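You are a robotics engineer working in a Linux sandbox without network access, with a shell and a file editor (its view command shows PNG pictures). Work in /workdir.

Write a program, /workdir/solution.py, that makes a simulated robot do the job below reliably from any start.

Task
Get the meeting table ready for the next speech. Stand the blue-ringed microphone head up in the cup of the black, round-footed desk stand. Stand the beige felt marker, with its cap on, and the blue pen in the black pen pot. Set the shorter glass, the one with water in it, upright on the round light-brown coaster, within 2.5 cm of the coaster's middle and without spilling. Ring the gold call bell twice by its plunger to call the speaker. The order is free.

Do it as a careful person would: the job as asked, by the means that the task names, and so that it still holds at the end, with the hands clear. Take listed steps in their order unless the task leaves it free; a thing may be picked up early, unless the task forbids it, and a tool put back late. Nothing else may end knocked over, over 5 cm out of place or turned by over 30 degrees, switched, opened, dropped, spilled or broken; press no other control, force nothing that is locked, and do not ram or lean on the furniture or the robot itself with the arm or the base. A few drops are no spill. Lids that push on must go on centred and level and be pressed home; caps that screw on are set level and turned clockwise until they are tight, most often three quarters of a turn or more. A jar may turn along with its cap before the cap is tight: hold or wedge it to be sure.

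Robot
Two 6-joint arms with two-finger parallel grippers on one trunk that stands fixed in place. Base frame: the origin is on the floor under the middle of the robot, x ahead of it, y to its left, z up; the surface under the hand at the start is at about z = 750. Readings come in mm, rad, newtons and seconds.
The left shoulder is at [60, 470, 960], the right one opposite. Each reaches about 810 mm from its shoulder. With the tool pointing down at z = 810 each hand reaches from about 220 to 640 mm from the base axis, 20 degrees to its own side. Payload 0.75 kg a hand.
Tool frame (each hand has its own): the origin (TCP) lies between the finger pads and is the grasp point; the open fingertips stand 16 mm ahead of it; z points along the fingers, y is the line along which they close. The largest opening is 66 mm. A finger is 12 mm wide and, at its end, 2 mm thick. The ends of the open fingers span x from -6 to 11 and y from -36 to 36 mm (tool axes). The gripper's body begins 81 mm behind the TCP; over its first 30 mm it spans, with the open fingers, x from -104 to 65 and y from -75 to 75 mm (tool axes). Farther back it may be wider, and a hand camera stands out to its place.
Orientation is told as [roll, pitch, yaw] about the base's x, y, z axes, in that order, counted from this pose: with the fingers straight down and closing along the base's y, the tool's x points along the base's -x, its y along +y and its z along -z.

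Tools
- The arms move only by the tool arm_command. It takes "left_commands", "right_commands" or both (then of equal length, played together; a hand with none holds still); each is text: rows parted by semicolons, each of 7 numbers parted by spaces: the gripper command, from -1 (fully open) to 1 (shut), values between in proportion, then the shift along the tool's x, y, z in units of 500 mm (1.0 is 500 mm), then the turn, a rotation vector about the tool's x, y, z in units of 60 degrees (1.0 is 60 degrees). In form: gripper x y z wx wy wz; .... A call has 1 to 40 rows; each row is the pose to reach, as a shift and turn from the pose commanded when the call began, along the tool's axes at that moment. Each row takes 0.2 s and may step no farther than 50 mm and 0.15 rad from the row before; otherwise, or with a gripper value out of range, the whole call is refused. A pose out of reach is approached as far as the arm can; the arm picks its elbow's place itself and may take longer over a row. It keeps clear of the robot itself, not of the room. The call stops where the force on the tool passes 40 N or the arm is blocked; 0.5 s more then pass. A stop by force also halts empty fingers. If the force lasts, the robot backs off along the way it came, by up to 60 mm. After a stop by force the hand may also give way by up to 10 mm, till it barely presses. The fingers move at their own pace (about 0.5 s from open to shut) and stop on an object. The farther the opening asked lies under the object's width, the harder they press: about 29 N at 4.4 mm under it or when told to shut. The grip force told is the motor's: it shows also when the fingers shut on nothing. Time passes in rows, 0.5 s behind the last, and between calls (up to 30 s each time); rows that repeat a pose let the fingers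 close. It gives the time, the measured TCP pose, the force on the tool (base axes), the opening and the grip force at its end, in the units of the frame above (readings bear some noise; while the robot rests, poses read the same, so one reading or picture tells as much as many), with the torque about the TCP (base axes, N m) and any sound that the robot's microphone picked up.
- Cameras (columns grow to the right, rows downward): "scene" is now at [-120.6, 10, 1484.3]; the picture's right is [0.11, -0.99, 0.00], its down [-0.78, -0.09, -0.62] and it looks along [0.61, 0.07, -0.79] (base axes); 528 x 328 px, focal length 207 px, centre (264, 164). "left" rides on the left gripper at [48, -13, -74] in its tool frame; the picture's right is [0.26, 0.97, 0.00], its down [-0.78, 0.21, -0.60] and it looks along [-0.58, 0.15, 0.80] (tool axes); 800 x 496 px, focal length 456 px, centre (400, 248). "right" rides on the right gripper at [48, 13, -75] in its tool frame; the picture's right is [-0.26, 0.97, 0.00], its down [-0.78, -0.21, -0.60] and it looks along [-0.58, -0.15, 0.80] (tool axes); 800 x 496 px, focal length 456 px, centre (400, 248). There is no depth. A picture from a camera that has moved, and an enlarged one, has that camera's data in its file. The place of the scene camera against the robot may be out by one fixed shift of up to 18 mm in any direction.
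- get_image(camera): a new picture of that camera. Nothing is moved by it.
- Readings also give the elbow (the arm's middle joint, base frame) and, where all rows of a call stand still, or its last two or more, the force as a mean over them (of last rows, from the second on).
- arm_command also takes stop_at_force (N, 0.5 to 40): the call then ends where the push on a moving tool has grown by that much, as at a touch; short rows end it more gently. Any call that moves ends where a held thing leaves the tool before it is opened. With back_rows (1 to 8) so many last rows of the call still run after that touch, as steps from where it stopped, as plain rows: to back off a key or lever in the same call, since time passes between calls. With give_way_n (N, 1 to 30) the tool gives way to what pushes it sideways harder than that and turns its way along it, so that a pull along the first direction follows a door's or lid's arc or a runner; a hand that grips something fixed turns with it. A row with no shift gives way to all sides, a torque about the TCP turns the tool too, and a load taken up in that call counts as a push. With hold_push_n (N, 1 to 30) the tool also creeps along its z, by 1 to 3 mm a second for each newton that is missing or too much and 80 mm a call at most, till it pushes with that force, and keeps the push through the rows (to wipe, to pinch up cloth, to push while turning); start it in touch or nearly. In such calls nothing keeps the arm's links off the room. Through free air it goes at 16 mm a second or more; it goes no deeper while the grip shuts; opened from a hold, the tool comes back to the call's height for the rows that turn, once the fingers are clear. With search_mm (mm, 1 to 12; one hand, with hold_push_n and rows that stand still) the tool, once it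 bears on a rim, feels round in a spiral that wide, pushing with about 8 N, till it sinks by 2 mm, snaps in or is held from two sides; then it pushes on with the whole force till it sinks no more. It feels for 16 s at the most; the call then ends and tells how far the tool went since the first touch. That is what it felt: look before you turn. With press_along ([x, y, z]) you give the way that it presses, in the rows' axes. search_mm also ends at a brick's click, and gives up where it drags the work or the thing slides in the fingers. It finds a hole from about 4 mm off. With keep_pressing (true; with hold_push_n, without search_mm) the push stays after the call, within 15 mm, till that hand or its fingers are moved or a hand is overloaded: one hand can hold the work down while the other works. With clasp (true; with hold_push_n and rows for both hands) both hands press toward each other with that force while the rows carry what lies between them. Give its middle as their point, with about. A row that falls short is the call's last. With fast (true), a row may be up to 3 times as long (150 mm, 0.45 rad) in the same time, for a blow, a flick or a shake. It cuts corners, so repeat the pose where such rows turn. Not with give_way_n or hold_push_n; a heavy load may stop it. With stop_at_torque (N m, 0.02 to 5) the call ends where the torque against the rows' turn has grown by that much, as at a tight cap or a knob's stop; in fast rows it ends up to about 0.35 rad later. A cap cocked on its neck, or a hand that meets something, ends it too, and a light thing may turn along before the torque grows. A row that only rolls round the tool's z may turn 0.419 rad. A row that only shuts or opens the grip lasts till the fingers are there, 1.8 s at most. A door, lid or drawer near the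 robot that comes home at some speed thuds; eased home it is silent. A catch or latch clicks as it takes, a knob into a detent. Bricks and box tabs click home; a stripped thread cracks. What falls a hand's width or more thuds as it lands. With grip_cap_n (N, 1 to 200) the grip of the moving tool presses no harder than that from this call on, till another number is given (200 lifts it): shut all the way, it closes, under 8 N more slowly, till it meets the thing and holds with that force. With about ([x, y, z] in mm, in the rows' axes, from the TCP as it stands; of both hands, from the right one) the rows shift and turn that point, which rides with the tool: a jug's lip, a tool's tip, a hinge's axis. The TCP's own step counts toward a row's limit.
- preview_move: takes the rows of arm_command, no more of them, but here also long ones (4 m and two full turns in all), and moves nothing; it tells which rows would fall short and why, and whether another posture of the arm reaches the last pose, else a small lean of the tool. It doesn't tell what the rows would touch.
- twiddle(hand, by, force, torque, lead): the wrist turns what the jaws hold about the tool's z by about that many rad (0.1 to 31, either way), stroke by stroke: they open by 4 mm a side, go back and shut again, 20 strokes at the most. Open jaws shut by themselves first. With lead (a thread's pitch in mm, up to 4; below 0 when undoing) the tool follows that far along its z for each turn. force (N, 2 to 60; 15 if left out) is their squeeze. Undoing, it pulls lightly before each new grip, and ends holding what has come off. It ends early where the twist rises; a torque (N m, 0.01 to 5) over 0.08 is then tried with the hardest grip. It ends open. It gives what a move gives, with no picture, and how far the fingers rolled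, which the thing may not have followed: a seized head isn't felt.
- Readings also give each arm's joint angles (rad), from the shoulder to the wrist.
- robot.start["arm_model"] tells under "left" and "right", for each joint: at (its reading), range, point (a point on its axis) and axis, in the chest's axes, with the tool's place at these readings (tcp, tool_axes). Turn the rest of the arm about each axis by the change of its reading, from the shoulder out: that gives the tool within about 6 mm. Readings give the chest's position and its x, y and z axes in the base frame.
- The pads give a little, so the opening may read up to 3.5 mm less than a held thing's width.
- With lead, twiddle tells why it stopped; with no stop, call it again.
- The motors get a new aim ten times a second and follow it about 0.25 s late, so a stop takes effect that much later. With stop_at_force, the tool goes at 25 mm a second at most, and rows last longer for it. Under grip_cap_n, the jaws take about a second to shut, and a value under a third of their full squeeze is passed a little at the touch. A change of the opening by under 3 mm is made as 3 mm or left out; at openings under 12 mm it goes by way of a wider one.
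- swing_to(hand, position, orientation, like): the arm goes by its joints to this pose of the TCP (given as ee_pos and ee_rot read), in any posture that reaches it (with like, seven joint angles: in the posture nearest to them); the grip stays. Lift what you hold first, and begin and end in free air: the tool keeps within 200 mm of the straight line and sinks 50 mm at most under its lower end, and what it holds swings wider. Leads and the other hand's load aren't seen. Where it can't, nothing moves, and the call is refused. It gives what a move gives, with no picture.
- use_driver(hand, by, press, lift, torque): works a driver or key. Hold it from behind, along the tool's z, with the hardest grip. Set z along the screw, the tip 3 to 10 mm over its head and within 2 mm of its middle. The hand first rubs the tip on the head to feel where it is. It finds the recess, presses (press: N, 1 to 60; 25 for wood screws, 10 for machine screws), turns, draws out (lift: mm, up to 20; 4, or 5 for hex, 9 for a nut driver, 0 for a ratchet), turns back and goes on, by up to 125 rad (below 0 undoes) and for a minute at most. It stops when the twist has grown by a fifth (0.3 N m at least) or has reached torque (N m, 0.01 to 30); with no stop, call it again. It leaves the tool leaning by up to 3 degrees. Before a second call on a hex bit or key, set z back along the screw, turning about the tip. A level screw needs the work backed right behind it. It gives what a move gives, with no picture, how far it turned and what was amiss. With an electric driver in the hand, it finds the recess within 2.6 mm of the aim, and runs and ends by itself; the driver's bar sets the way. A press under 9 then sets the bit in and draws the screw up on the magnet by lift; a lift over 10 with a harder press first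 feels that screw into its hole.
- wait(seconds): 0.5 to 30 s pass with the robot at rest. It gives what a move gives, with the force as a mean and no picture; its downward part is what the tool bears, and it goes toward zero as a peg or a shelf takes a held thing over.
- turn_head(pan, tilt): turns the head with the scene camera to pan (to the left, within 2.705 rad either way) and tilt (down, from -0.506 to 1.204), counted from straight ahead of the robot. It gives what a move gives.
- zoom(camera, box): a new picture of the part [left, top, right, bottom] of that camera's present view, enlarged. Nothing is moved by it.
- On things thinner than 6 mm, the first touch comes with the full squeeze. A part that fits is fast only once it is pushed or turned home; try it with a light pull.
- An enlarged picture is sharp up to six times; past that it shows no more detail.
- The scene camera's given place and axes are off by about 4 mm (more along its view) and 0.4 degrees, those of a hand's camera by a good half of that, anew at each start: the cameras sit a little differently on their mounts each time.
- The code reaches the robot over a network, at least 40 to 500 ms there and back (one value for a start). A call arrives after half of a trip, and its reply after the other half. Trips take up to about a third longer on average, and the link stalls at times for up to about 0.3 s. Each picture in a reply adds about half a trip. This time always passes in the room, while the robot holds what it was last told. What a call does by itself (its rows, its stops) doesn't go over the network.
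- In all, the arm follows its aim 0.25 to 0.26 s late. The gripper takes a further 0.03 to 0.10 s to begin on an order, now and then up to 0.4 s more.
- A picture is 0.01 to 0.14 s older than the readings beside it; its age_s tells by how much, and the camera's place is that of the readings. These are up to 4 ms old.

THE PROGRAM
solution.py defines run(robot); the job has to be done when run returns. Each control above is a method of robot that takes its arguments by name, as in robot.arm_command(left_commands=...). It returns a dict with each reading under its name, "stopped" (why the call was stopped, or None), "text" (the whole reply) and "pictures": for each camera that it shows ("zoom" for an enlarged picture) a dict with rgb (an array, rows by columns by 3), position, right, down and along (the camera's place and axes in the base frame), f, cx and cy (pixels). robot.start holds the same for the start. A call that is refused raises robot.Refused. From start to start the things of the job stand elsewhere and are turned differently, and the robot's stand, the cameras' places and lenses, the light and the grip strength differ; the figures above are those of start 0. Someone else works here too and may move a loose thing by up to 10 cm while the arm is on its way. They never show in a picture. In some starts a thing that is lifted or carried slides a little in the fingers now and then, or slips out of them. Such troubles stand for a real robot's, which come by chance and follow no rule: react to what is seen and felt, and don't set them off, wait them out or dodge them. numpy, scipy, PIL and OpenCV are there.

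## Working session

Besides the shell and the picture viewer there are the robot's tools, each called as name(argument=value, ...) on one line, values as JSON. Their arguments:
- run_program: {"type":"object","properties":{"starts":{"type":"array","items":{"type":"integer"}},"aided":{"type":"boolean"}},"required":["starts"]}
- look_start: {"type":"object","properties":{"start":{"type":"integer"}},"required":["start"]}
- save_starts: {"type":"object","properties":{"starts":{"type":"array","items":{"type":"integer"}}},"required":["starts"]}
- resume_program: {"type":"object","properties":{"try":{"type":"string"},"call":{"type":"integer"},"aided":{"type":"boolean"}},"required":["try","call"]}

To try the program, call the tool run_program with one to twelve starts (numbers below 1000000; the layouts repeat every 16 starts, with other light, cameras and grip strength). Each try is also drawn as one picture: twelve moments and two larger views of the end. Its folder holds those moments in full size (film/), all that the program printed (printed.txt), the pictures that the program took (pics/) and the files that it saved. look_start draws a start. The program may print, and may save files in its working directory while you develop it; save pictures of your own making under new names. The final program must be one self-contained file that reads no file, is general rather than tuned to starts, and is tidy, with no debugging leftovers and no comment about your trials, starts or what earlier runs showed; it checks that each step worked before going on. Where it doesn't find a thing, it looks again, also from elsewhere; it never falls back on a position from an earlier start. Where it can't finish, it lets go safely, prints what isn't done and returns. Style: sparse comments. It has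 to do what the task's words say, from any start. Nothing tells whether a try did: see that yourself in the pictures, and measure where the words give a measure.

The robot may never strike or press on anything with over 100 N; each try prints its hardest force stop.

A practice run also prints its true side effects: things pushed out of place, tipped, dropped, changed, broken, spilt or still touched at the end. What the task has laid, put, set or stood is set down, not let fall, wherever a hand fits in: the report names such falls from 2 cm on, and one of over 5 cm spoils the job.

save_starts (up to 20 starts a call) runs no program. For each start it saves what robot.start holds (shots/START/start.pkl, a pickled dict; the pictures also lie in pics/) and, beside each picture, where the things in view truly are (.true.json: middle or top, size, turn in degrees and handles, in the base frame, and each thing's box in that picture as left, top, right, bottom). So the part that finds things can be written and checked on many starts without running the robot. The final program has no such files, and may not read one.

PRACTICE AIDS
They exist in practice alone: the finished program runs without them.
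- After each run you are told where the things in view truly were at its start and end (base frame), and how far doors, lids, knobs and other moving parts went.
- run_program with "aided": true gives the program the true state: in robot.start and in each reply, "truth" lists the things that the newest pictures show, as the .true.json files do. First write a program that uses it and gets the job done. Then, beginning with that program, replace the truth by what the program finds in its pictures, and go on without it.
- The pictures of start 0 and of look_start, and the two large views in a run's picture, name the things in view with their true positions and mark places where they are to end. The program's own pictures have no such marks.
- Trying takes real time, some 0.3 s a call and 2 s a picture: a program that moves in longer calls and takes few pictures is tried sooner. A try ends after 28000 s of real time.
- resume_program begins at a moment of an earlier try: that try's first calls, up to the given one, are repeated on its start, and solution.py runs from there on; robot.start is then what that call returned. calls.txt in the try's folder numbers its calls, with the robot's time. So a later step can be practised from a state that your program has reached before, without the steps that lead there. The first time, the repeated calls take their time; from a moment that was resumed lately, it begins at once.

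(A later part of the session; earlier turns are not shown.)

```bash
cd /workdir; cat dev/p3_cam.py dev/p4_body.py dev/p5_shape.py
```

```text
# ----------------------------------------------------------------- cameras

HEAD_TURN = {"pan": -0.08, "tilt": 0.86}
WORK_AREA = np.array([[x, y, z] for x, z in ((215, TABLE), (790, TABLE)) for y in (-430, 290)], float)
MAP = np.stack(np.meshgrid(np.arange(200.0, 880), np.arange(-500.0, 350), [TABLE], indexing="ij"), -1)[:, :, 0]


def blur(image, sigma):
    return cv2.GaussianBlur(image, (0, 0), sigma)


def grow(mask, pixels):
    return cv2.dilate(mask.astype(np.uint8), cv2.getStructuringElement(cv2.MORPH_ELLIPSE, (2 * pixels + 1,) * 2)) > 0


class View:
    """A picture, the pinhole camera that took it, and which of its pixels show the room."""

    def __init__(self, picture):
        self.rgb = np.ascontiguousarray(picture["rgb"])
        axes = np.array([picture["right"], picture["down"], picture["along"]]).T
        self.pose = Pose(np.array(picture["position"], float), Rotation.from_matrix(axes).as_matrix())
        self.f = float(picture["f"])
        self.centre = np.array([picture["cx"], picture["cy"]]) - 0.5
        self.free = np.ones(self.rgb.shape[:2], np.uint8)
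        self.layers = {}

    def at(self, pose):
        view = copy.copy(self)
        view.pose = pose
        return view

    def depth(self, points):
        return (points - self.pose.p) @ self.pose.R[:, 2]

    def project(self, points):
        c = (points - self.pose.p) @ self.pose.R
        uv = self.f * c[..., :2] / np.maximum(c[..., 2:], 1.0) + self.centre
        return np.where(c[..., 2:] > 1.0, uv, -1e4)

    def on_level(self, uv, z):
        rays = (np.asarray(uv, float) - self.centre) / self.f @ self.pose.R[:, :2].T + self.pose.R[:, 2]
        return self.pose.p + rays * (z - self.pose.p[2]) / rays[..., 2:]

    def flat(self):
        """The picture as a map of the table, and where that is valid."""
        uv = self.project(MAP).astype(np.float32)
        rgb = cv2.remap(self.rgb, uv, None, cv2.INTER_LINEAR, borderMode=cv2.BORDER_REPLICATE)
        return rgb, cv2.remap(self.free, uv, None, cv2.INTER_NEAREST) > 0

    def hide(self, points, margin):
        """Blanks out a convex body."""
        points = points[self.depth(points) > 8]
        if len(points) > 2:
            ring = heading(np.arange(8) * np.pi / 4) @ self.pose.R.T * margin
            uv = np.clip(self.project(points[:, None] + ring), -8000, 8000).reshape(-1, 2)
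            cv2.fillConvexPoly(self.free, cv2.convexHull(uv.round().astype(np.int32)), 0)


def stitch(robot, whole, corners, focal):
    """One enlarged scene picture of the region around these points, joined from tiles."""
    size = np.array(whole.rgb.shape[1::-1])
    scale = min(6.0, focal / whole.f)
    tile = size / scale
    uv = whole.project(corners) + 0.5
    middle, span = (uv.max(0) + uv.min(0)) / 2, np.clip(np.ptp(uv, axis=0), tile, size)
    low = np.clip(middle - span / 2, 0, size - span)
    view = copy.copy(whole)
    view.f, view.centre, view.layers = whole.f * scale, (whole.centre + 0.5 - low) * scale - 0.5, {}
    shape = tuple(int(v) for v in (span * scale).round())
    total, weight = np.zeros(shape[::-1] + (3,), np.float32), np.zeros(shape[::-1], np.float32)
    ramps = [np.minimum(np.minimum(np.arange(n), np.arange(n)[::-1]) + 0.1, 16) for n in size[::-1]]
    feather = np.outer(*ramps).astype(np.float32)
    counts = np.ceil((span - tile) / (tile - 20 / scale) - 1e-6).astype(int) + 1
    for u, v in itertools.product(*[np.linspace(a, a + s - t, n) for a, s, t, n in zip(low, span, tile, counts)]):
        box = [float(x) for x in (u, v, u + tile[0], v + tile[1])]
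        part = View(robot.zoom(camera="scene", box=box)["pictures"]["zoom"])
        k = view.f / part.f
        M = np.c_[k * np.eye(2), view.centre - k * part.centre]
        rgb = cv2.warpAffine(part.rgb.astype(np.float32), M, shape, flags=cv2.INTER_CUBIC,
                             borderMode=cv2.BORDER_REPLICATE)
        w = cv2.warpAffine(cv2.resize(feather, part.rgb.shape[1::-1]), M, shape)
        shared = (w > 1) & (weight > 1) & (rgb.max(-1) < 240)
        if shared.sum() > 200:
            rgb *= (total[shared] / weight[shared][:, None]).mean(0) / (rgb[shared].mean(0) + 1e-3)
        total += rgb * w[..., None]
        weight += w
    view.rgb = np.clip(total / (weight[..., None] + 1e-9), 0, 255).astype(np.uint8)
    view.free = (weight > 0).astype(np.uint8)
    return view


def grain(rgb, valid):
    """The fine pattern of the table top, without the outlines of what lies on it."""
    f = rgb.astype(np.float32) / 255
    level = np.log(0.6 * f[..., 2] + 0.4 * f[..., 1] + 0.06)
    smooth = blur(level, 1.0)
    steep = np.hypot(cv2.Sobel(smooth, -1, 1, 0), cv2.Sobel(smooth, -1, 0, 1)) / 8 > 0.055
    valid = valid & ~grow(steep | (blur(f[..., 1], 1.5) > 0.96), 2)
    w = valid.astype(np.float32)

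    def mean(image, sigma):
        return blur(image * w, sigma) / (blur(w, sigma) + 1e-6)

    band = mean(level, 1.0) - mean(level, 3.5)
    return band / (np.sqrt(mean(band * band, 4)) + 3e-3) * w, valid


def peak(scores):
    _, best, _, (j, i) = cv2.minMaxLoc(scores)
    if not (0 < i < scores.shape[0] - 1 and 0 < j < scores.shape[1] - 1):
        return 0.0, np.zeros(2)
    before, after = np.array([scores[i - 1, j], scores[i, j - 1]]), np.array([scores[i + 1, j], scores[i, j + 1]])
    return best, [i, j] + (after - before) / (2 * (2 * best - before - after) + 1e-9)


def match(view, pattern, search):
    """Points of the table's map and the pixels at which a hand picture shows them, or None."""
    nudge = np.zeros(6)
    for reach, half, stride in ((search, 18, 18), (7, 14, 16), (3, 12, 14)):
        moved = view.at(view.pose.nudged(nudge))
        rgb, valid = moved.flat()
        seen, valid = grain(rgb, valid & (norm(MAP - moved.pose.p) ** 2 < 1100 * (moved.pose.p[2] - TABLE)))
        padded, there, here = np.pad(pattern, reach), [], []
        for i, j in itertools.product(*[range(half, n - half, stride) for n in pattern.shape]):
            patch = np.s_[i - half:i + half, j - half:j + half]
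            if valid[patch].mean() > 0.7:
                window = padded[i - half:i + half + 2 * reach, j - half:j + half + 2 * reach]
                score, at = peak(cv2.matchTemplate(window, seen[patch], cv2.TM_CCORR_NORMED))
                if score > (0.3 if reach > 7 else 0.4):
                    there.append(MAP[i, j] + [*(at - reach), 0])
                    here.append(MAP[i, j])
        if len(here) < 10:
            return None
        there, here = np.array(there), np.array(here)
        if reach > 7:
            _, agree = cv2.estimateAffine2D(here[:, :2].copy(), there[:, :2].copy(), method=cv2.RANSAC,
                                            ransacReprojThreshold=4, maxIters=5000)
            there, here = there[agree[:, 0] > 0], here[agree[:, 0] > 0]
        pixels = moved.project(here)

        def misses(d):
            return (view.at(view.pose.nudged(d)).on_level(pixels, TABLE) - there)[:, :2]

        nudge = optimize.least_squares(lambda d: np.r_[misses(d).ravel() / 0.3, d[:3] / 30, d[3:] / 0.1], nudge,
                                       loss="soft_l1" if reach > 7 else "cauchy", x_scale=[1] * 3 + [0.003] * 3).x
    good = np.flatnonzero(norm(misses(nudge)) < 0.9)
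    if len(good) < max(20, len(pixels) / 2):
        return None
    good = good[::len(good) // 100 + 1]
    return there[good], pixels[good]


class Cameras:
    """Takes pictures, and keeps cameras and arms calibrated on the table's grain as all of them see it."""

    def __init__(self, robot, arms):
        self.robot, self.arms = robot, arms
        robot.turn_head(**HEAD_TURN)
        robot.wait(seconds=0.5)
        self.whole = View(robot.get_image(camera="scene")["pictures"]["scene"])
        self.head = self.whole.pose
        self.errors = np.zeros(6 + len(ARM_ERRORS) * len(arms))
        self.pattern = None
        self.sightings = []

    def scene(self, corners=WORK_AREA, focal=1250):
        view = stitch(self.robot, self.whole.at(self.head), corners, focal)
        for arm in self.arms:
            hide_arm(view, arm)
        if self.pattern is None:
            self.pattern = grain(*view.flat())[0]
        return view

    def hand(self, arm):
        view = View(self.robot.get_image(camera=arm.hand)["pictures"][arm.hand])
        q, on_tool = arm.q, arm.told.tool(arm.q).inverse() @ view.pose

        def place():
            return arm.true.tool(q) @ on_tool.nudged(arm.true.mount)

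        view.pose = place()
        for other in self.arms:
            hide_arm(view, other, own=other is arm)
        found = match(view, self.pattern, 60 if self.calibrated(arm) < 4 else 20)
        if found:
            lens = view.at(view.pose)
            lens.rgb = lens.free = lens.layers = None
            self.sightings.append((arm, place, lens, found[1], self.whole.project(found[0])))
            self.adjust()
            view.pose = place()
        return view

    def calibrated(self, arm):
        return sum(sighting[0] is arm for sighting in self.sightings)

    def adjust(self):
        def misses(x):
            self.head = self.whole.pose.nudged(x[:6] * np.repeat([10, 0.4 * DEG], 3))
            for arm, errors in zip(self.arms, x[6:].reshape(len(self.arms), -1)):
                arm.true = Build(arm.side, errors * ARM_ERRORS)
            scene, rows = self.whole.at(self.head), [x / 3]
            for _, place, lens, pixels, scene_pixels in self.sightings:
                gap = lens.at(place()).on_level(pixels, TABLE) - scene.on_level(scene_pixels, TABLE)
                rows.append(gap[:, :2].ravel() / 1.5)
            return np.concatenate(rows)

        self.errors = optimize.least_squares(misses, self.errors, loss="soft_l1", max_nfev=6).x
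        misses(self.errors)


# --------------------------------------------------------- the robot's body


def loft(sections, spacing):
    """Points on a bar whose sections are given as (z, least x, most x, least y, most y)."""
    points = []
    for a, b in zip(np.array(sections[:-1], float), np.array(sections[1:], float)):
        for z, x0, x1, y0, y1 in np.linspace(a, b, int(abs(a[0] - b[0]) / spacing) + 2):
            xs, ys = (np.linspace(lo, hi, int(abs(hi - lo) / spacing) + 2) for lo, hi in ((x0, x1), (y0, y1)))
            points += [(x, y, z) for x in xs for y in ys if x in (x0, x1) or y in (y0, y1)]
    return np.unique(np.round(points, 1), axis=0)


FINGER = loft([(15, -3, 8, 0, 2), (0, -8, 11, 1.5, 8), (-58, -29, 29, 7, 27), (-82, -22, 22, 7, 27)], 11)
PALM = [loft([(-81, -38, 28, -76, 76), (-108, -38, 28, -76, 76)], 20),
        loft([(-73, 30, 65, -25, 25), (-100, 30, 65, -25, 25)], 20),
        loft([(-98, -106, -38, -24, 24), (-148, -118, -38, -24, 24)], 26),
        loft([(-108, -32, 32, -36, 36), (-225, -32, 32, -36, 36)], 34)]
LINK = 40.0


def fingers(opening):
    return [(FINGER + [0, opening / 2, 0]) * [1, s, 1] for s in (1, -1)]


def hide_arm(view, arm, own=False):
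    links = arm.true.links(arm.q)
    for part in fingers(arm.width) + ([] if own else PALM):
        view.hide(links.tool.apply(part), 2.5 if own else 5)
    if not own:
        for a, b in ((links.shoulder, links.elbow), (links.elbow, links.wrist)):
            view.hide(np.linspace(a, b, 5), LINK + 5)


# -------------------------------------------------------------- the things

FAR = 90


@dataclass(eq=False)
class Shape:
    """A solid of revolution, described along its axis from the end at 0."""

    name: str
    profile: list  # (place on the axis, radius) of the outside
    sides: list  # stretches of the profile whose outline shows
    rings: list  # circles that show as edges: (place, radius, how)
    colours: list  # (from, to, colour)
    lies: tuple = None  # when lying: height of the axis at 0, and its rise
    mass: float = 0.0
    spacing: float = 5.0
    hollow: tuple = (0, 0)  # floor and radius of its inside

    def __post_init__(self):
        self.length = max(s for s, _ in self.profile)
        self.widest = max(r for _, r in self.profile)
        marks = []
        for a, b in self.sides:
            for s in np.linspace(a, b, int((b - a) / self.spacing) + 2):
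                marks += [(s, self.radius(s), self.slope(s), side, 0, 0) for side in (-1, 1)]
        for s, r, how in self.rings:
            n = max(10, int(2 * np.pi * r / self.spacing))
            face = {"band": 0, "top": 1, "bottom": -1, "whole": 2}[how]
            marks += [(s, r, self.slope(s) * (face == 0), 0, a, face) for a in np.arange(n) * 2 * np.pi / n]
        self.marks = tuple(np.array(marks, np.float32).T)
        s, r = np.meshgrid(np.arange(-FAR, self.length + FAR), np.arange(self.widest + FAR), indexing="ij")
        solid = (s >= 0) & (s <= self.length) & (r <= self.radius(s)) & ((s <= self.hollow[0]) | (r >= self.hollow[1]))
        self.distances = ndimage.distance_transform_edt(~solid)

    def radius(self, s):
        return np.interp(s, *zip(*self.profile))

    def slope(self, s):
        return (self.radius(s + 0.5) - self.radius(s - 0.5)) / 1.0


def ball(middle, radius, first, last):
    return [(middle - radius * np.cos(a), radius * np.sin(a)) for a in np.linspace(first, last, 9) * DEG]


MIC = Shape("microphone", [(0, 16.2), (37, 16.5), (177.5, 19.4), (185.5, 19.6)] + ball(206.5, 25.3, 52, 180),
            sides=[(3, 183), (193, 222)],
            rings=[(0, 16, "bottom"), (37, 16.5, "band"), (177.5, 19.5, "band"), (185.5, 19.6, "band")],
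            colours=[(10, 110, "dark"), (180, 183, "blue")], lies=(13.2, 0.052), mass=0.25)
MARKER = Shape("marker", [(0, 8), (40, 8.3), (40.1, 8.1), (134, 8.0), (138, 6.4), (140, 3.5)],
               sides=[(3, 135)], rings=[(0, 7.8, "bottom"), (40, 8.2, "band"), (138.5, 6, "top")],
               colours=[(6, 35, "dark"), (45, 133, "pale")], lies=(8.4, 0.0), mass=0.02)
PEN = Shape("pen", [(0, 0.5), (19, 4), (50.5, 4.9), (50.6, 5.2), (130, 5.2), (135, 2.6), (135.1, 1.7), (142, 1.7)],
            sides=[(4, 130)], rings=[(50.5, 5, "band"), (84, 5.2, "band"), (133, 3.8, "top")],
            colours=[(23, 47, "dark"), (53, 130, "blue")], lies=(5.2, 0.0), mass=0.01)
STAND = Shape("desk stand", [(0, 62), (6.5, 62), (19, 24.2), (95, 23.6)], sides=[(24, 92)],
              rings=[(0, 61.5, "band"), (6.5, 61.5, "top"), (20, 24.2, "band"), (95, 23.6, "top"), (95, 19.5, "top")],
              colours=[(9, 90, "dark")], spacing=6, hollow=(20, 19.5))
POT = Shape("pen pot", [(0, 40), (98, 40)], sides=[(10, 90)],
            rings=[(0, 40, "band"), (8, 39.5, "whole"), (98, 38, "whole"), (91, 40, "band"), (97, 40, "whole")],
            colours=[(8, 90, "dark")], spacing=6, hollow=(4, 37))
GLASS = Shape("water glass", [(0, 28.5), (120, 31.5)], sides=[(8, 116)],
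              rings=[(120, 31, "whole"), (120, 31.1, "whole"), (74, 28.5, "whole"), (2, 28, "band")],
              colours=[], mass=0.35)
COASTER = Shape("coaster", [(0, 50), (6, 50)], sides=[], rings=[(5.5, 49.7, "top"), (0, 49.7, "band")],
                colours=[(6, 6, "cork")])
BELL = Shape("bell", [(0, 43), (8, 43), (13, 37), (21, 36), (29, 32.5), (37, 25), (43, 15), (46, 3), (58, 3),
                      (58.1, 7), (61, 7)], sides=[(14, 38)],
             rings=[(0, 42.5, "band"), (14, 37, "band"), (60, 7, "top")], colours=[(18, 40, "gold")], spacing=4)
SHAPES = [POT, STAND, COASTER, BELL, GLASS, MIC, MARKER, PEN]
HOME = {MARKER: POT, PEN: POT, GLASS: COASTER, MIC: STAND}


def outline(shape, base, axis, view):
    """For each pose: pixels on the shape's edges, the edges' directions, and which of them face the camera."""
    s, r, slope, side, around, face = shape.marks
    B = ((base - view.pose.p) @ view.pose.R).astype(np.float32)[:, None]
    A = (axis @ view.pose.R).astype(np.float32)[:, None]
    height = -dot(B, A)
    U = -B - height[..., None] * A
    away = norm(U) + 1e-6
    U /= away[..., None]
    V = np.cross(A, U)
    limb = (r + slope * (height - s)) / away
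    cos = np.where(side != 0, np.clip(limb, -1, 1), np.cos(around))
    sin = np.where(side != 0, side * np.sqrt(1 - cos * cos), np.sin(around))
    shows = np.where(side != 0, np.abs(limb) < 0.97, (cos > limb) | (face * (height - s) > 0) | (face == 2))
    radial = cos[..., None] * U + sin[..., None] * V
    point = B + s[:, None] * A + r[:, None] * radial
    tangent = np.where(side[:, None] != 0, A + slope[:, None] * radial, cos[..., None] * V - sin[..., None] * U)
    xy = point[..., :2] / np.maximum(point[..., 2:], 1)
    pixels = (view.f * xy + view.centre).astype(np.float32)
    return pixels, tangent[..., :2] - xy * tangent[..., 2:], shows & (point[..., 2] > 1)
```

```bash
cd /workdir; cat dev/p6_see.py dev/p7_plan.py dev/lib.py dev/build.py
```

```text
# ------------------------------------------------------------------ seeing


def ramp(x, low, high):
    return np.clip((x - low) / (high - low), 0, 1)


def edge_layer(view, sigma):
    """The direction of the picture's edges (as doubled angles), whatever their contrast."""
    if "edges" not in view.layers:
        level = blur(np.log(view.rgb.astype(np.float32) / 255 + 0.08), 0.8)
        gx, gy = cv2.Sobel(level, -1, 1, 0) / 8, cv2.Sobel(level, -1, 0, 1) / 8
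        gx, gy = gx - 0.8 * blur(gx, 4), gy - 0.8 * blur(gy, 4)
        xx, yy, xy = (gx * gx).mean(-1), (gy * gy).mean(-1), (gx * gy).mean(-1)
        weight = view.free / (xx + yy + 0.018**2 + 0.5 * blur(xx + yy, 2.5))
        view.layers["edges"] = np.dstack([(xx - yy) * weight, 2 * xy * weight, view.free]).astype(np.float32)
    sigma = 2 ** (round(2 * np.log2(max(sigma, 0.7))) / 2)
    if sigma not in view.layers:
        view.layers[sigma] = blur(view.layers["edges"], sigma)
    return view.layers[sigma]


def colour_layer(view, name):
    if name not in view.layers:
        r, g, b = np.moveaxis(blur(view.rgb.astype(np.float32) / 255, 1.2), -1, 0)
        warmth, bright = (r - b) / (r + b + 0.1), np.maximum(np.maximum(r, g), b)
        share = {
            "blue": lambda: ramp(-warmth, 0.10, 0.22),
            "pale": lambda: ramp(g, 0.35, 0.6) * ramp(warmth, -0.12, -0.05) * ramp(warmth, 0.35, 0.25),
            "dark": lambda: ramp(bright, 0.65, 0.4) * ramp(np.abs(warmth), 0.25, 0.12),
            "cork": lambda: ramp(bright, 0.35, 0.55) * ramp(warmth, 0.03, 0.09),
            "gold": lambda: ramp((g - b) / (g + b + 0.1), 0.1, 0.22) * ramp(g / (r + 0.01), 0.5, 0.65),
        }[name]()
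        view.layers[name] = np.dstack([share * view.free, view.free]).astype(np.float32)
    return view.layers[name]


def sample(layer, pixels):
    return np.moveaxis(cv2.remap(layer, pixels.astype(np.float32), None, cv2.INTER_LINEAR), -1, 0)


def colour_spots(shape, base, axis, view, first, last):
    s = np.linspace(first, last, 12)
    middle = base[:, None] + s[:, None] * axis[:, None]
    if first == last:
        return middle + heading(np.arange(12) * 2.4) * np.linspace(0.3, 0.85, 12)[:, None] * shape.widest
    sideways = unit(np.cross(axis, view.pose.p - base))[:, None]
    a = np.tile([-0.5, 0.0, 0.5], 4)[:, None]
    return middle + shape.radius(s)[:, None] * (np.cos(a) * np.cross(sideways, axis[:, None]) + np.sin(a) * sideways)


def evidence(shape, base, axis, views, slack):
    """For each pose: how well the outline fits, how well the colours fit, and how much of it is in view."""
    edges, seen, whole = np.zeros((3, len(base)))
    colours, spots = np.zeros((2, len(shape.colours), len(base)))
    for view in views:
        pixels, tangent, shows = outline(shape, base, axis, view)
        tx, ty = np.moveaxis(unit(tangent), -1, 0)
        c, s, free = sample(edge_layer(view, slack * view.f / max(np.median(view.depth(base)), 80)), pixels)
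        edges += ((c * (ty * ty - tx * tx) - 2 * s * tx * ty) * shows).sum(-1)
        seen += (free * shows).sum(-1)
        whole = np.maximum(whole, shows.sum(-1))
        for k, (first, last, name) in enumerate(shape.colours):
            share, free = sample(colour_layer(view, name),
                                 view.project(colour_spots(shape, base, axis, view, first, last)))
            colours[k] += share.sum(-1)
            spots[k] += free.sum(-1)
    colour = ((colours + 0.4) / (spots + 1)).prod(0) ** (1 / max(len(colours), 1))
    return edges / np.maximum(seen, 0.4 * whole + 1), colour, seen / (whole + 1)


def likeness(shape, base, axis, views, slack):
    scores = []
    for first in range(0, len(base), 2000):
        edges, colour, _ = evidence(shape, base[first:first + 2000], axis[first:first + 2000], views, slack)
        scores.append((edges + 0.03) * (0.15 + 0.85 * colour))
    return np.concatenate(scores)


@dataclass
class Thing:
    shape: Shape
    base: np.ndarray
    axis: np.ndarray
    score: float = 0.0
    seen: float = 0.0

    def at(self, s):
        return self.base + np.multiply.outer(s, self.axis)

    def moved(self, pose):
        return Thing(self.shape, pose.point(self.base), pose.R @ self.axis, self.score, self.seen)

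    def gap(self, other):
        ends = [0, self.shape.length]
        return norm(self.at(ends) - other.at(ends)).max()

    def distance(self, points):
        """From each point to the thing's surface, up to FAR."""
        d, table = points - self.base, self.shape.distances
        s = d @ self.axis
        r = np.sqrt(np.maximum(dot(d, d) - s * s, 0))
        return table[np.clip(s + FAR + 0.5, 0, table.shape[0] - 1).astype(int),
                     np.minimum(r + 0.5, table.shape[1] - 1).astype(int)]

    def balls(self):
        s = np.linspace(0, self.shape.length, 13)
        return self.at(s), self.shape.radius(s)

    def rated(self, views):
        pose = self.shape, self.base[None], self.axis[None], views, 0.7
        return Thing(self.shape, self.base, self.axis, likeness(*pose)[0], evidence(*pose)[2][0])


def fit(shape, poses, starts, spread, views, cost=None, tries=4):
    """The best of a family of poses: the likeliest starting values are refined by ever finer sampling."""
    rng = np.random.default_rng(0)

    def rate(x, slack):
        score = likeness(shape, *poses(x), views, slack)
        return score - (cost(x) * np.abs(score).max() if cost else 0)

    scores, results = rate(starts, 2.2), []
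    for _ in range(min(tries, len(starts))):
        x, cloud = starts[np.argmax(scores)], np.diag(np.square(spread, dtype=float))
        scores = np.where(norm((starts - x) / spread) < 2.5, -np.inf, scores)
        for slack in (2.2, 2.2, 1.3, 1.3, 0.7, 0.7, 0.7):
            tried = rng.multivariate_normal(x, cloud, 60 * len(x))
            elite = tried[np.argsort(rate(tried, slack))[-8 * len(x):]]
            cloud = 0.8 * np.cov(elite.T) + 0.2 * cloud
            x = elite.mean(0)
        results.append((rate(x[None], 0.7)[0], x))
    base, axis = poses(max(results, key=lambda r: r[0])[1][None])
    return Thing(shape, base[0], axis[0]).rated(views)


def grid(*ranges):
    return np.stack(np.meshgrid(*ranges, indexing="ij"), -1).reshape(-1, len(ranges)).astype(float)


def resting(shape, level=TABLE):
    """Poses on a level surface, by the middle's x and y and, for what lies, the heading."""
    def poses(x):
        base = np.c_[x[:, :2], np.full(len(x), level)]
        if not shape.lies:
            return base, np.tile(UP, (len(x), 1))
        flat = heading(x[:, 2])
        return base - flat * shape.length / 2 + UP * shape.lies[0], unit(flat + UP * shape.lies[1])
    return poses


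def track(thing, views, level=TABLE):
    """A resting thing, looked for close to where it was."""
    shape, (x, y, _) = thing.shape, thing.at(thing.shape.length / 2)
    ranges = [x + np.arange(-9, 10, 3), y + np.arange(-9, 10, 3)]
    if shape.lies:
        ranges.append(np.arctan2(thing.axis[1], thing.axis[0]) + np.arange(-2, 3) * 0.04)
    return fit(shape, resting(shape, level), grid(*ranges), np.array([2, 2, 0.03])[:len(ranges)], views, tries=1)


def search(shape, views, low, high):
    """A resting thing, looked for everywhere between two corners."""
    starts = grid(np.arange(low[0], high[0], 4), np.arange(low[1], high[1], 4))
    if shape.lies:
        first, last, name = shape.colours[-1]
        mark = (first + last) / 2
        height = TABLE + shape.lies[0] + mark * shape.lies[1] + 0.7 * shape.radius(mark)
        spots = np.c_[starts, np.full(len(starts), height)][None]
        share = np.max([sample(colour_layer(v, name), v.project(spots))[0, 0] for v in views], 0)
        starts = starts[share > 0.3]
        turns = np.arange(0, 360, 4) * DEG
        starts = np.c_[np.repeat(starts, len(turns), 0), np.tile(turns, len(starts))]
        starts[:, :2] += heading(starts[:, 2])[:, :2] * (shape.length / 2 - mark)
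        starts = by_colour(shape, resting(shape), starts, views)
    if not len(starts):
        return None
    return fit(shape, resting(shape), starts, np.array([3, 3, 0.04])[:starts.shape[1]], views, tries=5)


def by_colour(shape, poses, starts, views, keep=12000):
    """Thins out starting values by a quick look at the colours along and beside the axis."""
    if len(starts) <= keep:
        return starts
    base, axis = poses(starts)
    score = np.zeros(len(starts))
    for view, (first, last, name) in itertools.product(views, shape.colours):
        beside = unit(np.cross(axis, view.pose.p - base)) * (shape.widest + 5)
        for s, (offset, weight) in itertools.product(np.linspace(first, last, 3), ((0, 1), (1, -0.4), (-1, -0.4))):
            u, v = view.project(base + s * axis + offset * beside).round().astype(int).T
            layer = colour_layer(view, name)[..., 0]
            inside = (u >= 0) & (v >= 0) & (u < layer.shape[1]) & (v < layer.shape[0])
            score[inside] += weight * layer[v[inside], u[inside]] * (offset == 0 or name != "dark")
    return starts[np.argsort(score)[-keep:]]


def adrift(thing, views, spread, starts=None, frame=np.eye(3), pivot=None):
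    """A thing in any pose near a given one.

    It may shift along and turn about the frame's axes; spread tells how far that is likely.
    """
    pivot = thing.at(thing.shape.length / 2) if pivot is None else pivot
    spread = np.array(spread, float)

    def poses(x):
        R = turn(x[:, 3:] @ frame.T)
        return pivot + R @ (thing.base - pivot) + np.einsum("nij,nj->ni", R, x[:, :3] @ frame.T), R @ thing.axis

    return fit(thing.shape, poses, np.zeros((1, 6)) if starts is None else starts,
               np.minimum(spread, np.repeat([2.5, 0.025], 3)), views,
               cost=lambda x: 0.015 * np.log1p((x / spread) ** 2).sum(-1), tries=3)


def in_fingers(arm, views):
    """The held thing, which may have slid along its axis or swivelled between the pads."""
    tool, held = arm.pose, arm.held
    thing = held.moved(tool)
    frame = np.array([thing.axis, tool.R[:, 1], np.cross(thing.axis, tool.R[:, 1])]).T
    starts = grid(np.arange(-45, 46, 5), [0], [-4, 0, 4], [0], np.arange(-90, 91, 2) * DEG, [0])
    pivot = thing.at((tool.point([2, 0, 5]) - thing.base) @ thing.axis)
    return adrift(thing, views, [10, 1.5, 4, 0.001, 0.2, 0.025], starts, frame, pivot)


def in_pot(shape, pot, views):
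    """A pen or marker standing in the pot, either end down, leaning any way."""
    floor, room = pot.at(POT.hollow[0] + shape.widest / 3), POT.hollow[1] - shape.widest
    spots = grid(*[np.arange(-30, 31, 6)] * 2)
    feet, tops = spots[norm(spots) < room + 3], room * heading(np.arange(0, 360, 9) * DEG)[:, :2]
    starts = np.array([[*foot, *top] for foot in feet for top in np.vstack([tops, tops[::3] / 2])])

    def cost(x):
        return 0.02 * (np.maximum(norm(x[:, :2]) - room - 3, 0) + np.maximum(norm(x[:, 2:]) - room - 3, 0))

    def poses(x, sign):
        up = unit(np.c_[x[:, 2:] - x[:, :2], np.full(len(x), POT.length - POT.hollow[0])])
        return floor + np.c_[x[:, :2], np.zeros(len(x))] + up * shape.length * (sign < 0), up * sign

    return max((fit(shape, lambda x: poses(x, sign), starts, np.full(4, 3.0), views, cost, tries=2)
                for sign in (1, -1)), key=lambda thing: thing.score)


# ---------------------------------------------------------------- planning

TRAVEL_HEIGHT = TABLE + 135
PLATFORM_EDGE, PLATFORM_TOP = 215.0, 840.0
CAMERA = np.array([48.0, 0.0, -75.0])
SIGHT = unit([-0.5, 0.0, 0.86])
PADS = np.array([2.5, 0.0, 0.0])


def hand_points(opening):
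    return np.vstack(fingers(opening) + PALM)


def body(arm, q, opening, held=None):
    """The arm, and what it holds, as balls: their middles for each set of joint angles, and radii."""
    links, local = arm.true.links(q), hand_points(opening)
    radii = np.zeros(len(local))
    if held:
        middles, sizes = held.balls()
        local, radii = np.vstack([local, middles]), np.r_[radii, sizes]
    share = np.linspace(0, 1, 7)[:, None]
    bars = [a[..., None, :] + share * (b - a)[..., None, :]
            for a, b in ((links.wrist, links.elbow), (links.elbow, (links.elbow + links.shoulder) / 2))]
    return np.concatenate([links.tool.apply(local)] + bars, -2), np.r_[radii, np.full(14, LINK)]


def room(points, radii, things):
    least = np.full(points.shape[:-2], float(FAR))
    for thing in things:
        least = np.minimum(least, (thing.distance(points) - radii).min(-1))
    return least


def apart(points, radii, others, other_radii):
    """The least gap between two sets of balls."""
    gaps, nearest = spatial.cKDTree(others).query(points, distance_upper_bound=200)
    return (np.minimum(gaps, 200) - np.r_[other_radii, 0][nearest] - radii).min(-1)


def headroom(points, radii, tcp):
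    """Height over the robot's platform and over low things that may lie around the fingertips."""
    floor = TABLE + np.clip(0.4 * (norm(points[..., :2] - tcp[..., None, :2]) - 26), 0, 42)
    return (points[..., 2] - radii - np.where(points[..., 0] < PLATFORM_EDGE, PLATFORM_TOP, floor)).min(-1)


def strain(arm, q):
    """A cost for postures in which the arm is unsteady; infinite for those it must not take."""
    with np.errstate(invalid="ignore"):
        bend = np.abs(q[..., 4])
        allowed = np.all((q > JOINT_LOW) & (q < JOINT_HIGH), -1) & (bend > 13 * DEG) & (q[..., 2] > 30 * DEG)
        cost = (3 * ramp(q[..., 2], 70 * DEG, 30 * DEG) ** 2 + 1.5 * ramp(bend, 35 * DEG, 13 * DEG) ** 2
                + 0.5 * ramp(np.abs(q[..., 3]), 80 * DEG, 170 * DEG) + 0.3 * ramp(np.abs(q[..., 5]), 2.6, 3.0))
    return np.where(allowed, cost, np.inf)


@dataclass
class Route:
    """Tool poses joined by straight moves, the joint angles at the first, and the cost of it all."""

    arm: Arm
    poses: list
    q: np.ndarray
    cost: float


def routes(arm, stages, opening, things, costs=0.0, held=None, target=None, least=5.0, keep=1):
    """The cheapest of many candidate routes. Each stage holds one pose for each candidate."""
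    shares = np.linspace(0, 1, 4)[1:]
    p = np.stack([stages[0].p] + [a.p + s * (b.p - a.p) for a, b in zip(stages, stages[1:]) for s in shares], 1)
    R = np.stack([stages[0].R] + [a.toward(b, s).R for a, b in zip(stages, stages[1:]) for s in shares], 1)
    found = []
    for bend in (1, -1):
        q = arm.true.solve(Pose(p, R), bend)
        cost = costs + strain(arm, q).max(1)
        smooth = np.all(np.abs(np.nan_to_num(np.diff(q, axis=1))) < 0.7, axis=(1, 2))
        usable = np.flatnonzero(np.isfinite(cost) & smooth)
        usable = usable[np.argsort(cost[usable])[:120]]
        if not len(usable):
            continue
        points, radii = body(arm, q[usable], opening)
        gap = room(points, radii, things).min(1)
        fits = headroom(points, radii, p[usable]).min(1) > 0
        if target:
            distances = target.distance(points).min(1)
            fits &= (distances.min(-1) > 0) & (distances[:, 2 * len(FINGER):].min(-1) > 8)
        if held:
            middles, sizes = held.balls()
            others = [t for t in things if t.shape is not HOME[held.shape]]
            gap = np.minimum(gap, room(Pose(p, R)[usable].apply(middles), sizes, others).min(1) + 3)
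        for i, g in zip(usable[fits & (gap > least)], gap[fits & (gap > least)]):
            found.append(Route(arm, [s[i] for s in stages], q[i, 0], cost[i] + 3 * ramp(g, 28, 4) ** 2))
    return sorted(found, key=lambda route: route.cost)[:keep]


def aloft(poses, opening, held=None, height=TRAVEL_HEIGHT + 12):
    """The same poses, raised till all of the hand and its load is at travelling height."""
    lowest = poses.apply(hand_points(opening))[..., 2].min(-1)
    if held:
        middles, sizes = held.balls()
        lowest = np.minimum(lowest, (poses.apply(middles)[..., 2] - sizes).min(-1))
    return poses + UP * np.maximum(height - lowest, 1)[..., None]


def rod_grasps(thing, opening):
    """Tool poses that take a lying thing near the end that is to be on top, and their costs."""
    shape, R, spots, costs = thing.shape, [], [], []
    if shape is MIC:
        ends, slants = [(-1, 158, 0.0)], np.arange(70, 111, 10)
    else:
        ends, slants = [(-1, shape.length - 27, 0.0), (1, 28, 0.25)], np.arange(35, 91, 5)
    for (down, s, dislike), slant, lean, flip in itertools.product(ends, slants, (0, -12, 12, -24, 24), (1, -1)):
        along = thing.axis * down
        side = turn(along * lean * DEG) @ unit(np.cross(along, UP))
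        z = np.cos(slant * DEG) * along + np.sin(slant * DEG) * np.cross(along, side)
        R.append(np.array([np.cross(side * flip, z), side * flip, z]).T)
        spots.append(thing.at(s))
        costs.append(dislike + (abs(lean) / 10) ** 1.3 + 0.5 * (abs(slant - (80 if shape is MIC else 60)) / 25) ** 2)
    R = np.array(R)
    poses = Pose(np.array(spots) - R @ PADS, R)
    lowest = poses.apply(np.vstack(fingers(opening)))[..., 2].min(-1)
    return poses.back((np.maximum(TABLE + 1.0 - lowest, 0) / -R[:, 2, 2])[:, None]), np.array(costs)


def glass_grasps(glass):
    azimuth, tilt, roll = grid(np.arange(-120, 121, 10), np.arange(40, 66, 5), [0, 180]).T
    R = tool_axes(azimuth * DEG, tilt * DEG, roll * DEG)
    return Pose(glass.at(66) - R @ (PADS - [0, 0, 1]), R), 0.3 * np.abs(tilt - 52) / 12


def low_end(held):
    """Which end of a held thing is to go down, and which way along its axis is then up."""
    if held.shape in (MIC, GLASS) or norm(held.at(0)) > norm(held.at(held.shape.length)):
        return held.at(0), held.axis
    return held.at(held.shape.length), -held.axis


def stood(held, foot, up, azimuths):
    """Tool poses that stand the held thing on a spot."""
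    end, axis = low_end(held)
    R = turn_onto(UP, up) @ rot(2, azimuths) @ turn_onto(axis, UP)
    return Pose(foot - R @ end, R)


def watch_poses(spot, distance):
    """Tool poses whose camera looks at a spot, and the directions in which it looks."""
    azimuth, tilt, roll = grid(np.arange(-150, 151, 15), np.arange(-15, 91, 15), [0, 90, 180, 270]).T
    R = tool_axes(azimuth * DEG, tilt * DEG, roll * DEG)
    return Pose(spot - R @ SIGHT * distance - R @ CAMERA, R), R @ SIGHT
import glob,os,pickle,sys,time,json
for _f in sorted(glob.glob('/workdir/dev/p[0-9]*.py')): exec(compile(open(_f).read(),_f,'exec'))
np.set_printoptions(suppress=True,precision=2,linewidth=200)
def mkview(d):
    v=View.__new__(View);v.rgb=d['rgb'];v.pose=Pose(d['p'],d['R']);v.f=d['f'];v.centre=d['centre'];v.free=d['free'];v.layers={};return v
def loadviews(run):
    truth,L=pickle.load(open(f'/workdir/runs/{run}/views.pkl','rb'));return truth,[(t,mkview(d)) for t,d in L]
TN={'microphone':'blue-ringed microphone','marker':'felt marker','pen':'pen','desk stand':'microphone desk stand','pen pot':'pen pot','water glass':'water glass','coaster':'coaster','bell':'call bell'}
def truepose(sh,T):
    if TN[sh.name] not in T: return None
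    t=T[TN[sh.name]];c=np.array(t['centre'])
    if sh is MIC: a=unit(c-T["blue microphone's battery cap"]['centre']) if "blue microphone's battery cap" in T else unit([.99,.13,.052]);return c-128*a,a
    if sh is MARKER: a=heading((t['yaw']+89.5)*DEG);return c-77*a,a
    if sh is PEN: a=-heading(t['yaw']*DEG);return c-70*a,a
    return np.array([c[0],c[1],750.]),UP
def overlay(v,items,centre=None,half=80,size=520,dots=True):
    if centre is None: centre=items[0][1]+items[0][2]*items[0][0].length/2
    c=v.project(centre);h=half*v.f/v.depth(centre);k=size/2/h
    M=np.array([[k,0,size/2-k*c[0]],[0,k,size/2-k*c[1]]])
    im=(255*(v.rgb/255.)**.7).astype(np.uint8);im[v.free==0]=im[v.free==0]*np.array([1,.8,.8])
    im=cv2.warpAffine(im,M,(size,size),flags=cv2.INTER_CUBIC)
    for sh,b,a in items if dots else []:
        uv,t,ok=outline(sh,b[None],a[None],v)
        for p in uv[ok]: cv2.circle(im,tuple(((M[:,:2]@p+M[:,2])*16).astype(int).tolist()),20,(0,255,0),-1,cv2.LINE_AA,4)
    return im
def sheet(ims,n=3,name='/workdir/tmp/m.png'):
    ims=ims+[ims[0]*0]*(-len(ims)%n)
    cv2.imwrite(name,np.vstack([np.hstack(ims[i:i+n]) for i in range(0,len(ims),n)])[...,::-1])
import sys,glob
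parts=sorted(glob.glob('/workdir/dev/p[0-9]*.py'))
extra=sys.argv[1:]
open('/workdir/solution.py','w').write(''.join(open(f).read() for f in parts+extra))
compile(open('/workdir/solution.py').read(),'solution.py','exec')
print('built',len(open('/workdir/solution.py').readlines()),'lines')
```

View /workdir/start0/pics/000_scene.png

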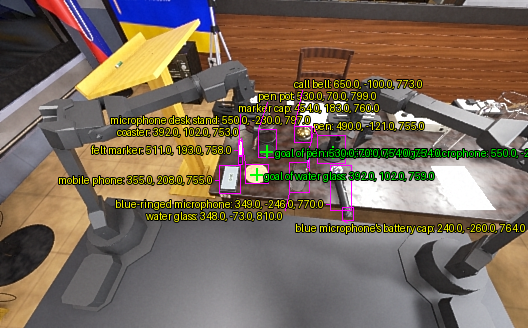

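```bash
cd /workdir; cat dev/x_collect.py; ls runs/005_start0 runs/005_start0/film | head -50; cat shots/0/pics/*scene*.true.json | head -c 6000
```

```text
import pickle, time
np.set_printoptions(suppress=True,precision=2,linewidth=200)
PARK={'left':[280,400,1080,0,0,0],'right':[330,-470,1080,0,0,0]}
TOUR={'left':[[510,180,1000,-80,60,145],[460,-140,1000,-70,70,-125],[450,130,970,-70,-10,35],[330,160,980,-5,70,-145],[330,-10,940,-15,20,-35]],
'right':[[500,-200,950,15,-10,-65],[410,-230,1000,80,80,125],[580,0,1000,75,60,145],[370,-10,990,15,5,70],[340,-130,990,35,30,20]]}
def run(robot):
    out=open('out.txt','w');t0=time.time()
    def pr(*a): print('%.0f'%(time.time()-t0),*a,file=out,flush=True)
    L=[]
    def keep(tag,v): L.append((tag,dict(rgb=v.rgb,p=v.pose.p,R=v.pose.R,f=v.f,centre=v.centre,free=v.free)))
    arms=[Arm(robot,h) for h in SIDE];left,right=arms
    def J(a,p): return solve(a.side,Pose(np.array(p[:3],float),tool_axes(*np.array(p[3:])*DEG)),1)
    for a in arms: a.swing(J(a,PARK[a.hand]))
    cams=Cameras(robot,arms);S=cams.scene();pr('scene')
    for a in arms:
        for p in TOUR[a.hand]:
            a.swing(J(a,p));a.rest();v=cams.hand(a);pr(a.hand,v.matched,len(cams.sightings[-1][2]))
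        a.swing(J(a,PARK[a.hand]))
    pr(cams.errors)
    truth={}
    for t in robot.start['truth']+robot.get_image(camera='scene')['truth']:
        if 'centre' in t: truth[t['name']]=t
    BODY=np.vstack(fingers(66)+PALM)
    for a,names in ((left,['felt marker','pen pot','coaster','microphone desk stand']),(right,['blue-ringed microphone','water glass','pen','pen pot','call bell','microphone desk stand'])):
        for n in names:
            if n not in truth: continue
            c=np.array(truth[n]['centre']);az=np.arctan2(c[1]+470*a.side,c[0]-60)
            for tilt in (25,35,45,55,65,72):
                R=tool_axes(az,tilt*DEG);p=c-heading(az)*(20+tilt*1.4);p[2]=925
                q=solve(a.side,Pose(p,R),1)
                if np.all((q>JOINT_LOW)&(q<JOINT_HIGH)) and q[4]>.3 and q[2]>.6 and abs(q[3])<2 and Chain(a.side,np.linspace(a.q,q,20)).tool.apply(BODY)[...,2].min()>885: break
            else: continue
            a.swing(q);a.rest();e0=a.pose.p-p;before=cams.errors.copy();P0=a.pose.p
            v=cams.hand(a);keep((a.hand,n),v);pr(a.hand,n,tilt,v.matched,'swing miss',e0,'cal change',a.pose.p-P0)
            g=Pose(p,R);es=[]
            for k in range(4):
                a.glide(g if k==0 else a.pose+(p-a.pose.p));es.append(a.pose.p-p)
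            pr('   settle',*es,np.degrees(turn_vector(a.pose.R@R.T)))
            es=[]
            for d in ([0,0,40],[0,0,20],[0,0,10],[0,0,5],[0,0,0],R[:,2]*-40,R[:,2]*-20,[0,0,0]):
                a.glide(g+np.array(d,float));es.append(a.pose.p-p-d)
            pr('   moves',*es)
        a.swing(J(a,PARK[a.hand]))
    S.pose=cams.head;keep(('scene',''),S)
    pr(cams.errors,np.degrees(left.bias),np.degrees(right.bias))
    pickle.dump((truth,L),open('views.pkl','wb'))
runs/005_start0:
calls.txt
film
film.png
out.txt
pics
printed.txt
solution.py
views.pkl

runs/005_start0/film:
00_0s.png
01_19s.png
02_43s.png
03_60s.png
04_81s.png
05_103s.png
06_129s.png
07_162s.png
08_202s.png
09_236s.png
10_292s.png
11_346s.png
{"time_s": 0.0, "things": [{"name": "blue-ringed microphone", "centre": [349.0, -246.0, 770.0], "size": [50.0, 50.0, 205.0], "yaw": 91.0, "tilt": 93, "foot_top_z": [731.0, 809.0], "box": [330, 165, 351, 210]}, {"name": "cup of the desk stand", "top": [550.0, -230.0, 770.0], "size": [39.0, 39.0], "yaw": 0.0}, {"name": "felt marker", "centre": [511.0, 193.0, 758.0], "size": [16.0, 16.0, 125.0], "yaw": -79.0, "tilt": 90, "foot_top_z": [748.0, 768.0], "box": [238, 140, 242, 156]}, {"name": "pen pot", "top": [530.0, 70.0, 754.0], "size": [55.0, 55.0], "yaw": 0.0}, {"name": "pen", "centre": [490.0, -121.0, 755.0], "size": [142.0, 12.0, 10.0], "yaw": 177.0, "tilt": 0, "foot_top_z": [750.0, 760.0], "box": [307, 148, 309, 167]}, {"name": "water glass", "centre": [348.0, -73.0, 810.0], "size": [64.0, 62.0, 120.0], "yaw": 121.0, "tilt": 0, "foot_top_z": [750.0, 870.0], "box": [289, 162, 309, 192]}, {"name": "coaster", "centre": [392.0, 102.0, 753.0], "size": [100.0, 100.0, 6.0], "yaw": 3.0, "tilt": 0, "foot_top_z": [750.0, 756.0], "box": [245, 164, 268, 183]}, {"name":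 "bell plunger", "centre": [650.0, -100.0, 809.0], "handles": [[650.0, -100.0, 811.0]], "moves": "slides", "axis": [0.0, 0.0, -1.0], "now": -0.0, "shut_open": [0.0, 6.0]}, {"name": "blue microphone switch", "centre": [347.0, -257.0, 789.0], "handles": [[347.0, -257.0, 790.0]], "moves": "slides", "axis": [0.99, 0.13, 0.05], "now": -0.0, "shut_open": [0.0, 10.0]}, {"name": "blue microphone's battery cap", "centre": [240.0, -260.0, 764.0], "size": [33.0, 33.0, 36.0], "yaw": 91.0, "tilt": 93, "foot_top_z": [741.0, 787.0], "box": [342, 207, 353, 220]}, {"name": "mobile phone", "centre": [355.0, 208.0, 755.0], "size": [137.0, 70.0, 10.0], "yaw": 3.0, "tilt": 0, "foot_top_z": [750.0, 760.0], "box": [219, 165, 240, 193]}, {"name": "microphone desk stand", "centre": [550.0, -230.0, 797.0], "size": [124.0, 124.0, 95.0], "yaw": 0.0, "tilt": 0, "foot_top_z": [750.0, 845.0], "box": [317, 135, 345, 163]}, {"name": "phone stopwatch key", "centre": [416.0, 211.0, 761.0], "handles": [[416.0, 211.0, 762.0]], "moves": "slides", "axis": [0.0, 0.0, -1.0], "now": -0.0, "shut_open": [0.0, 1.0]}, {"name": "marker cap", "centre": [454.0, 183.0, 760.0], "size": [19.0, 17.0, 40.0], "yaw": -79.0, "tilt": 90, "foot_top_z": [748.0, 771.0], "box": [238, 155, 242, 164]}, {"name": "pen pot", "centre": [530.0, 70.0, 799.0], "size": [80.0, 80.0, 98.0], "yaw": 0.0, "tilt": 0, "foot_top_z": [750.0, 848.0], "box": [258, 129, 276, 157]}, {"name": "call bell", "centre": [650.0, -100.0, 773.0], "size": [86.0, 86.0, 46.0], "yaw": 0.0, "tilt": 0, "foot_top_z": [750.0, 796.0], "box": [294, 126, 311, 142]}]}
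```

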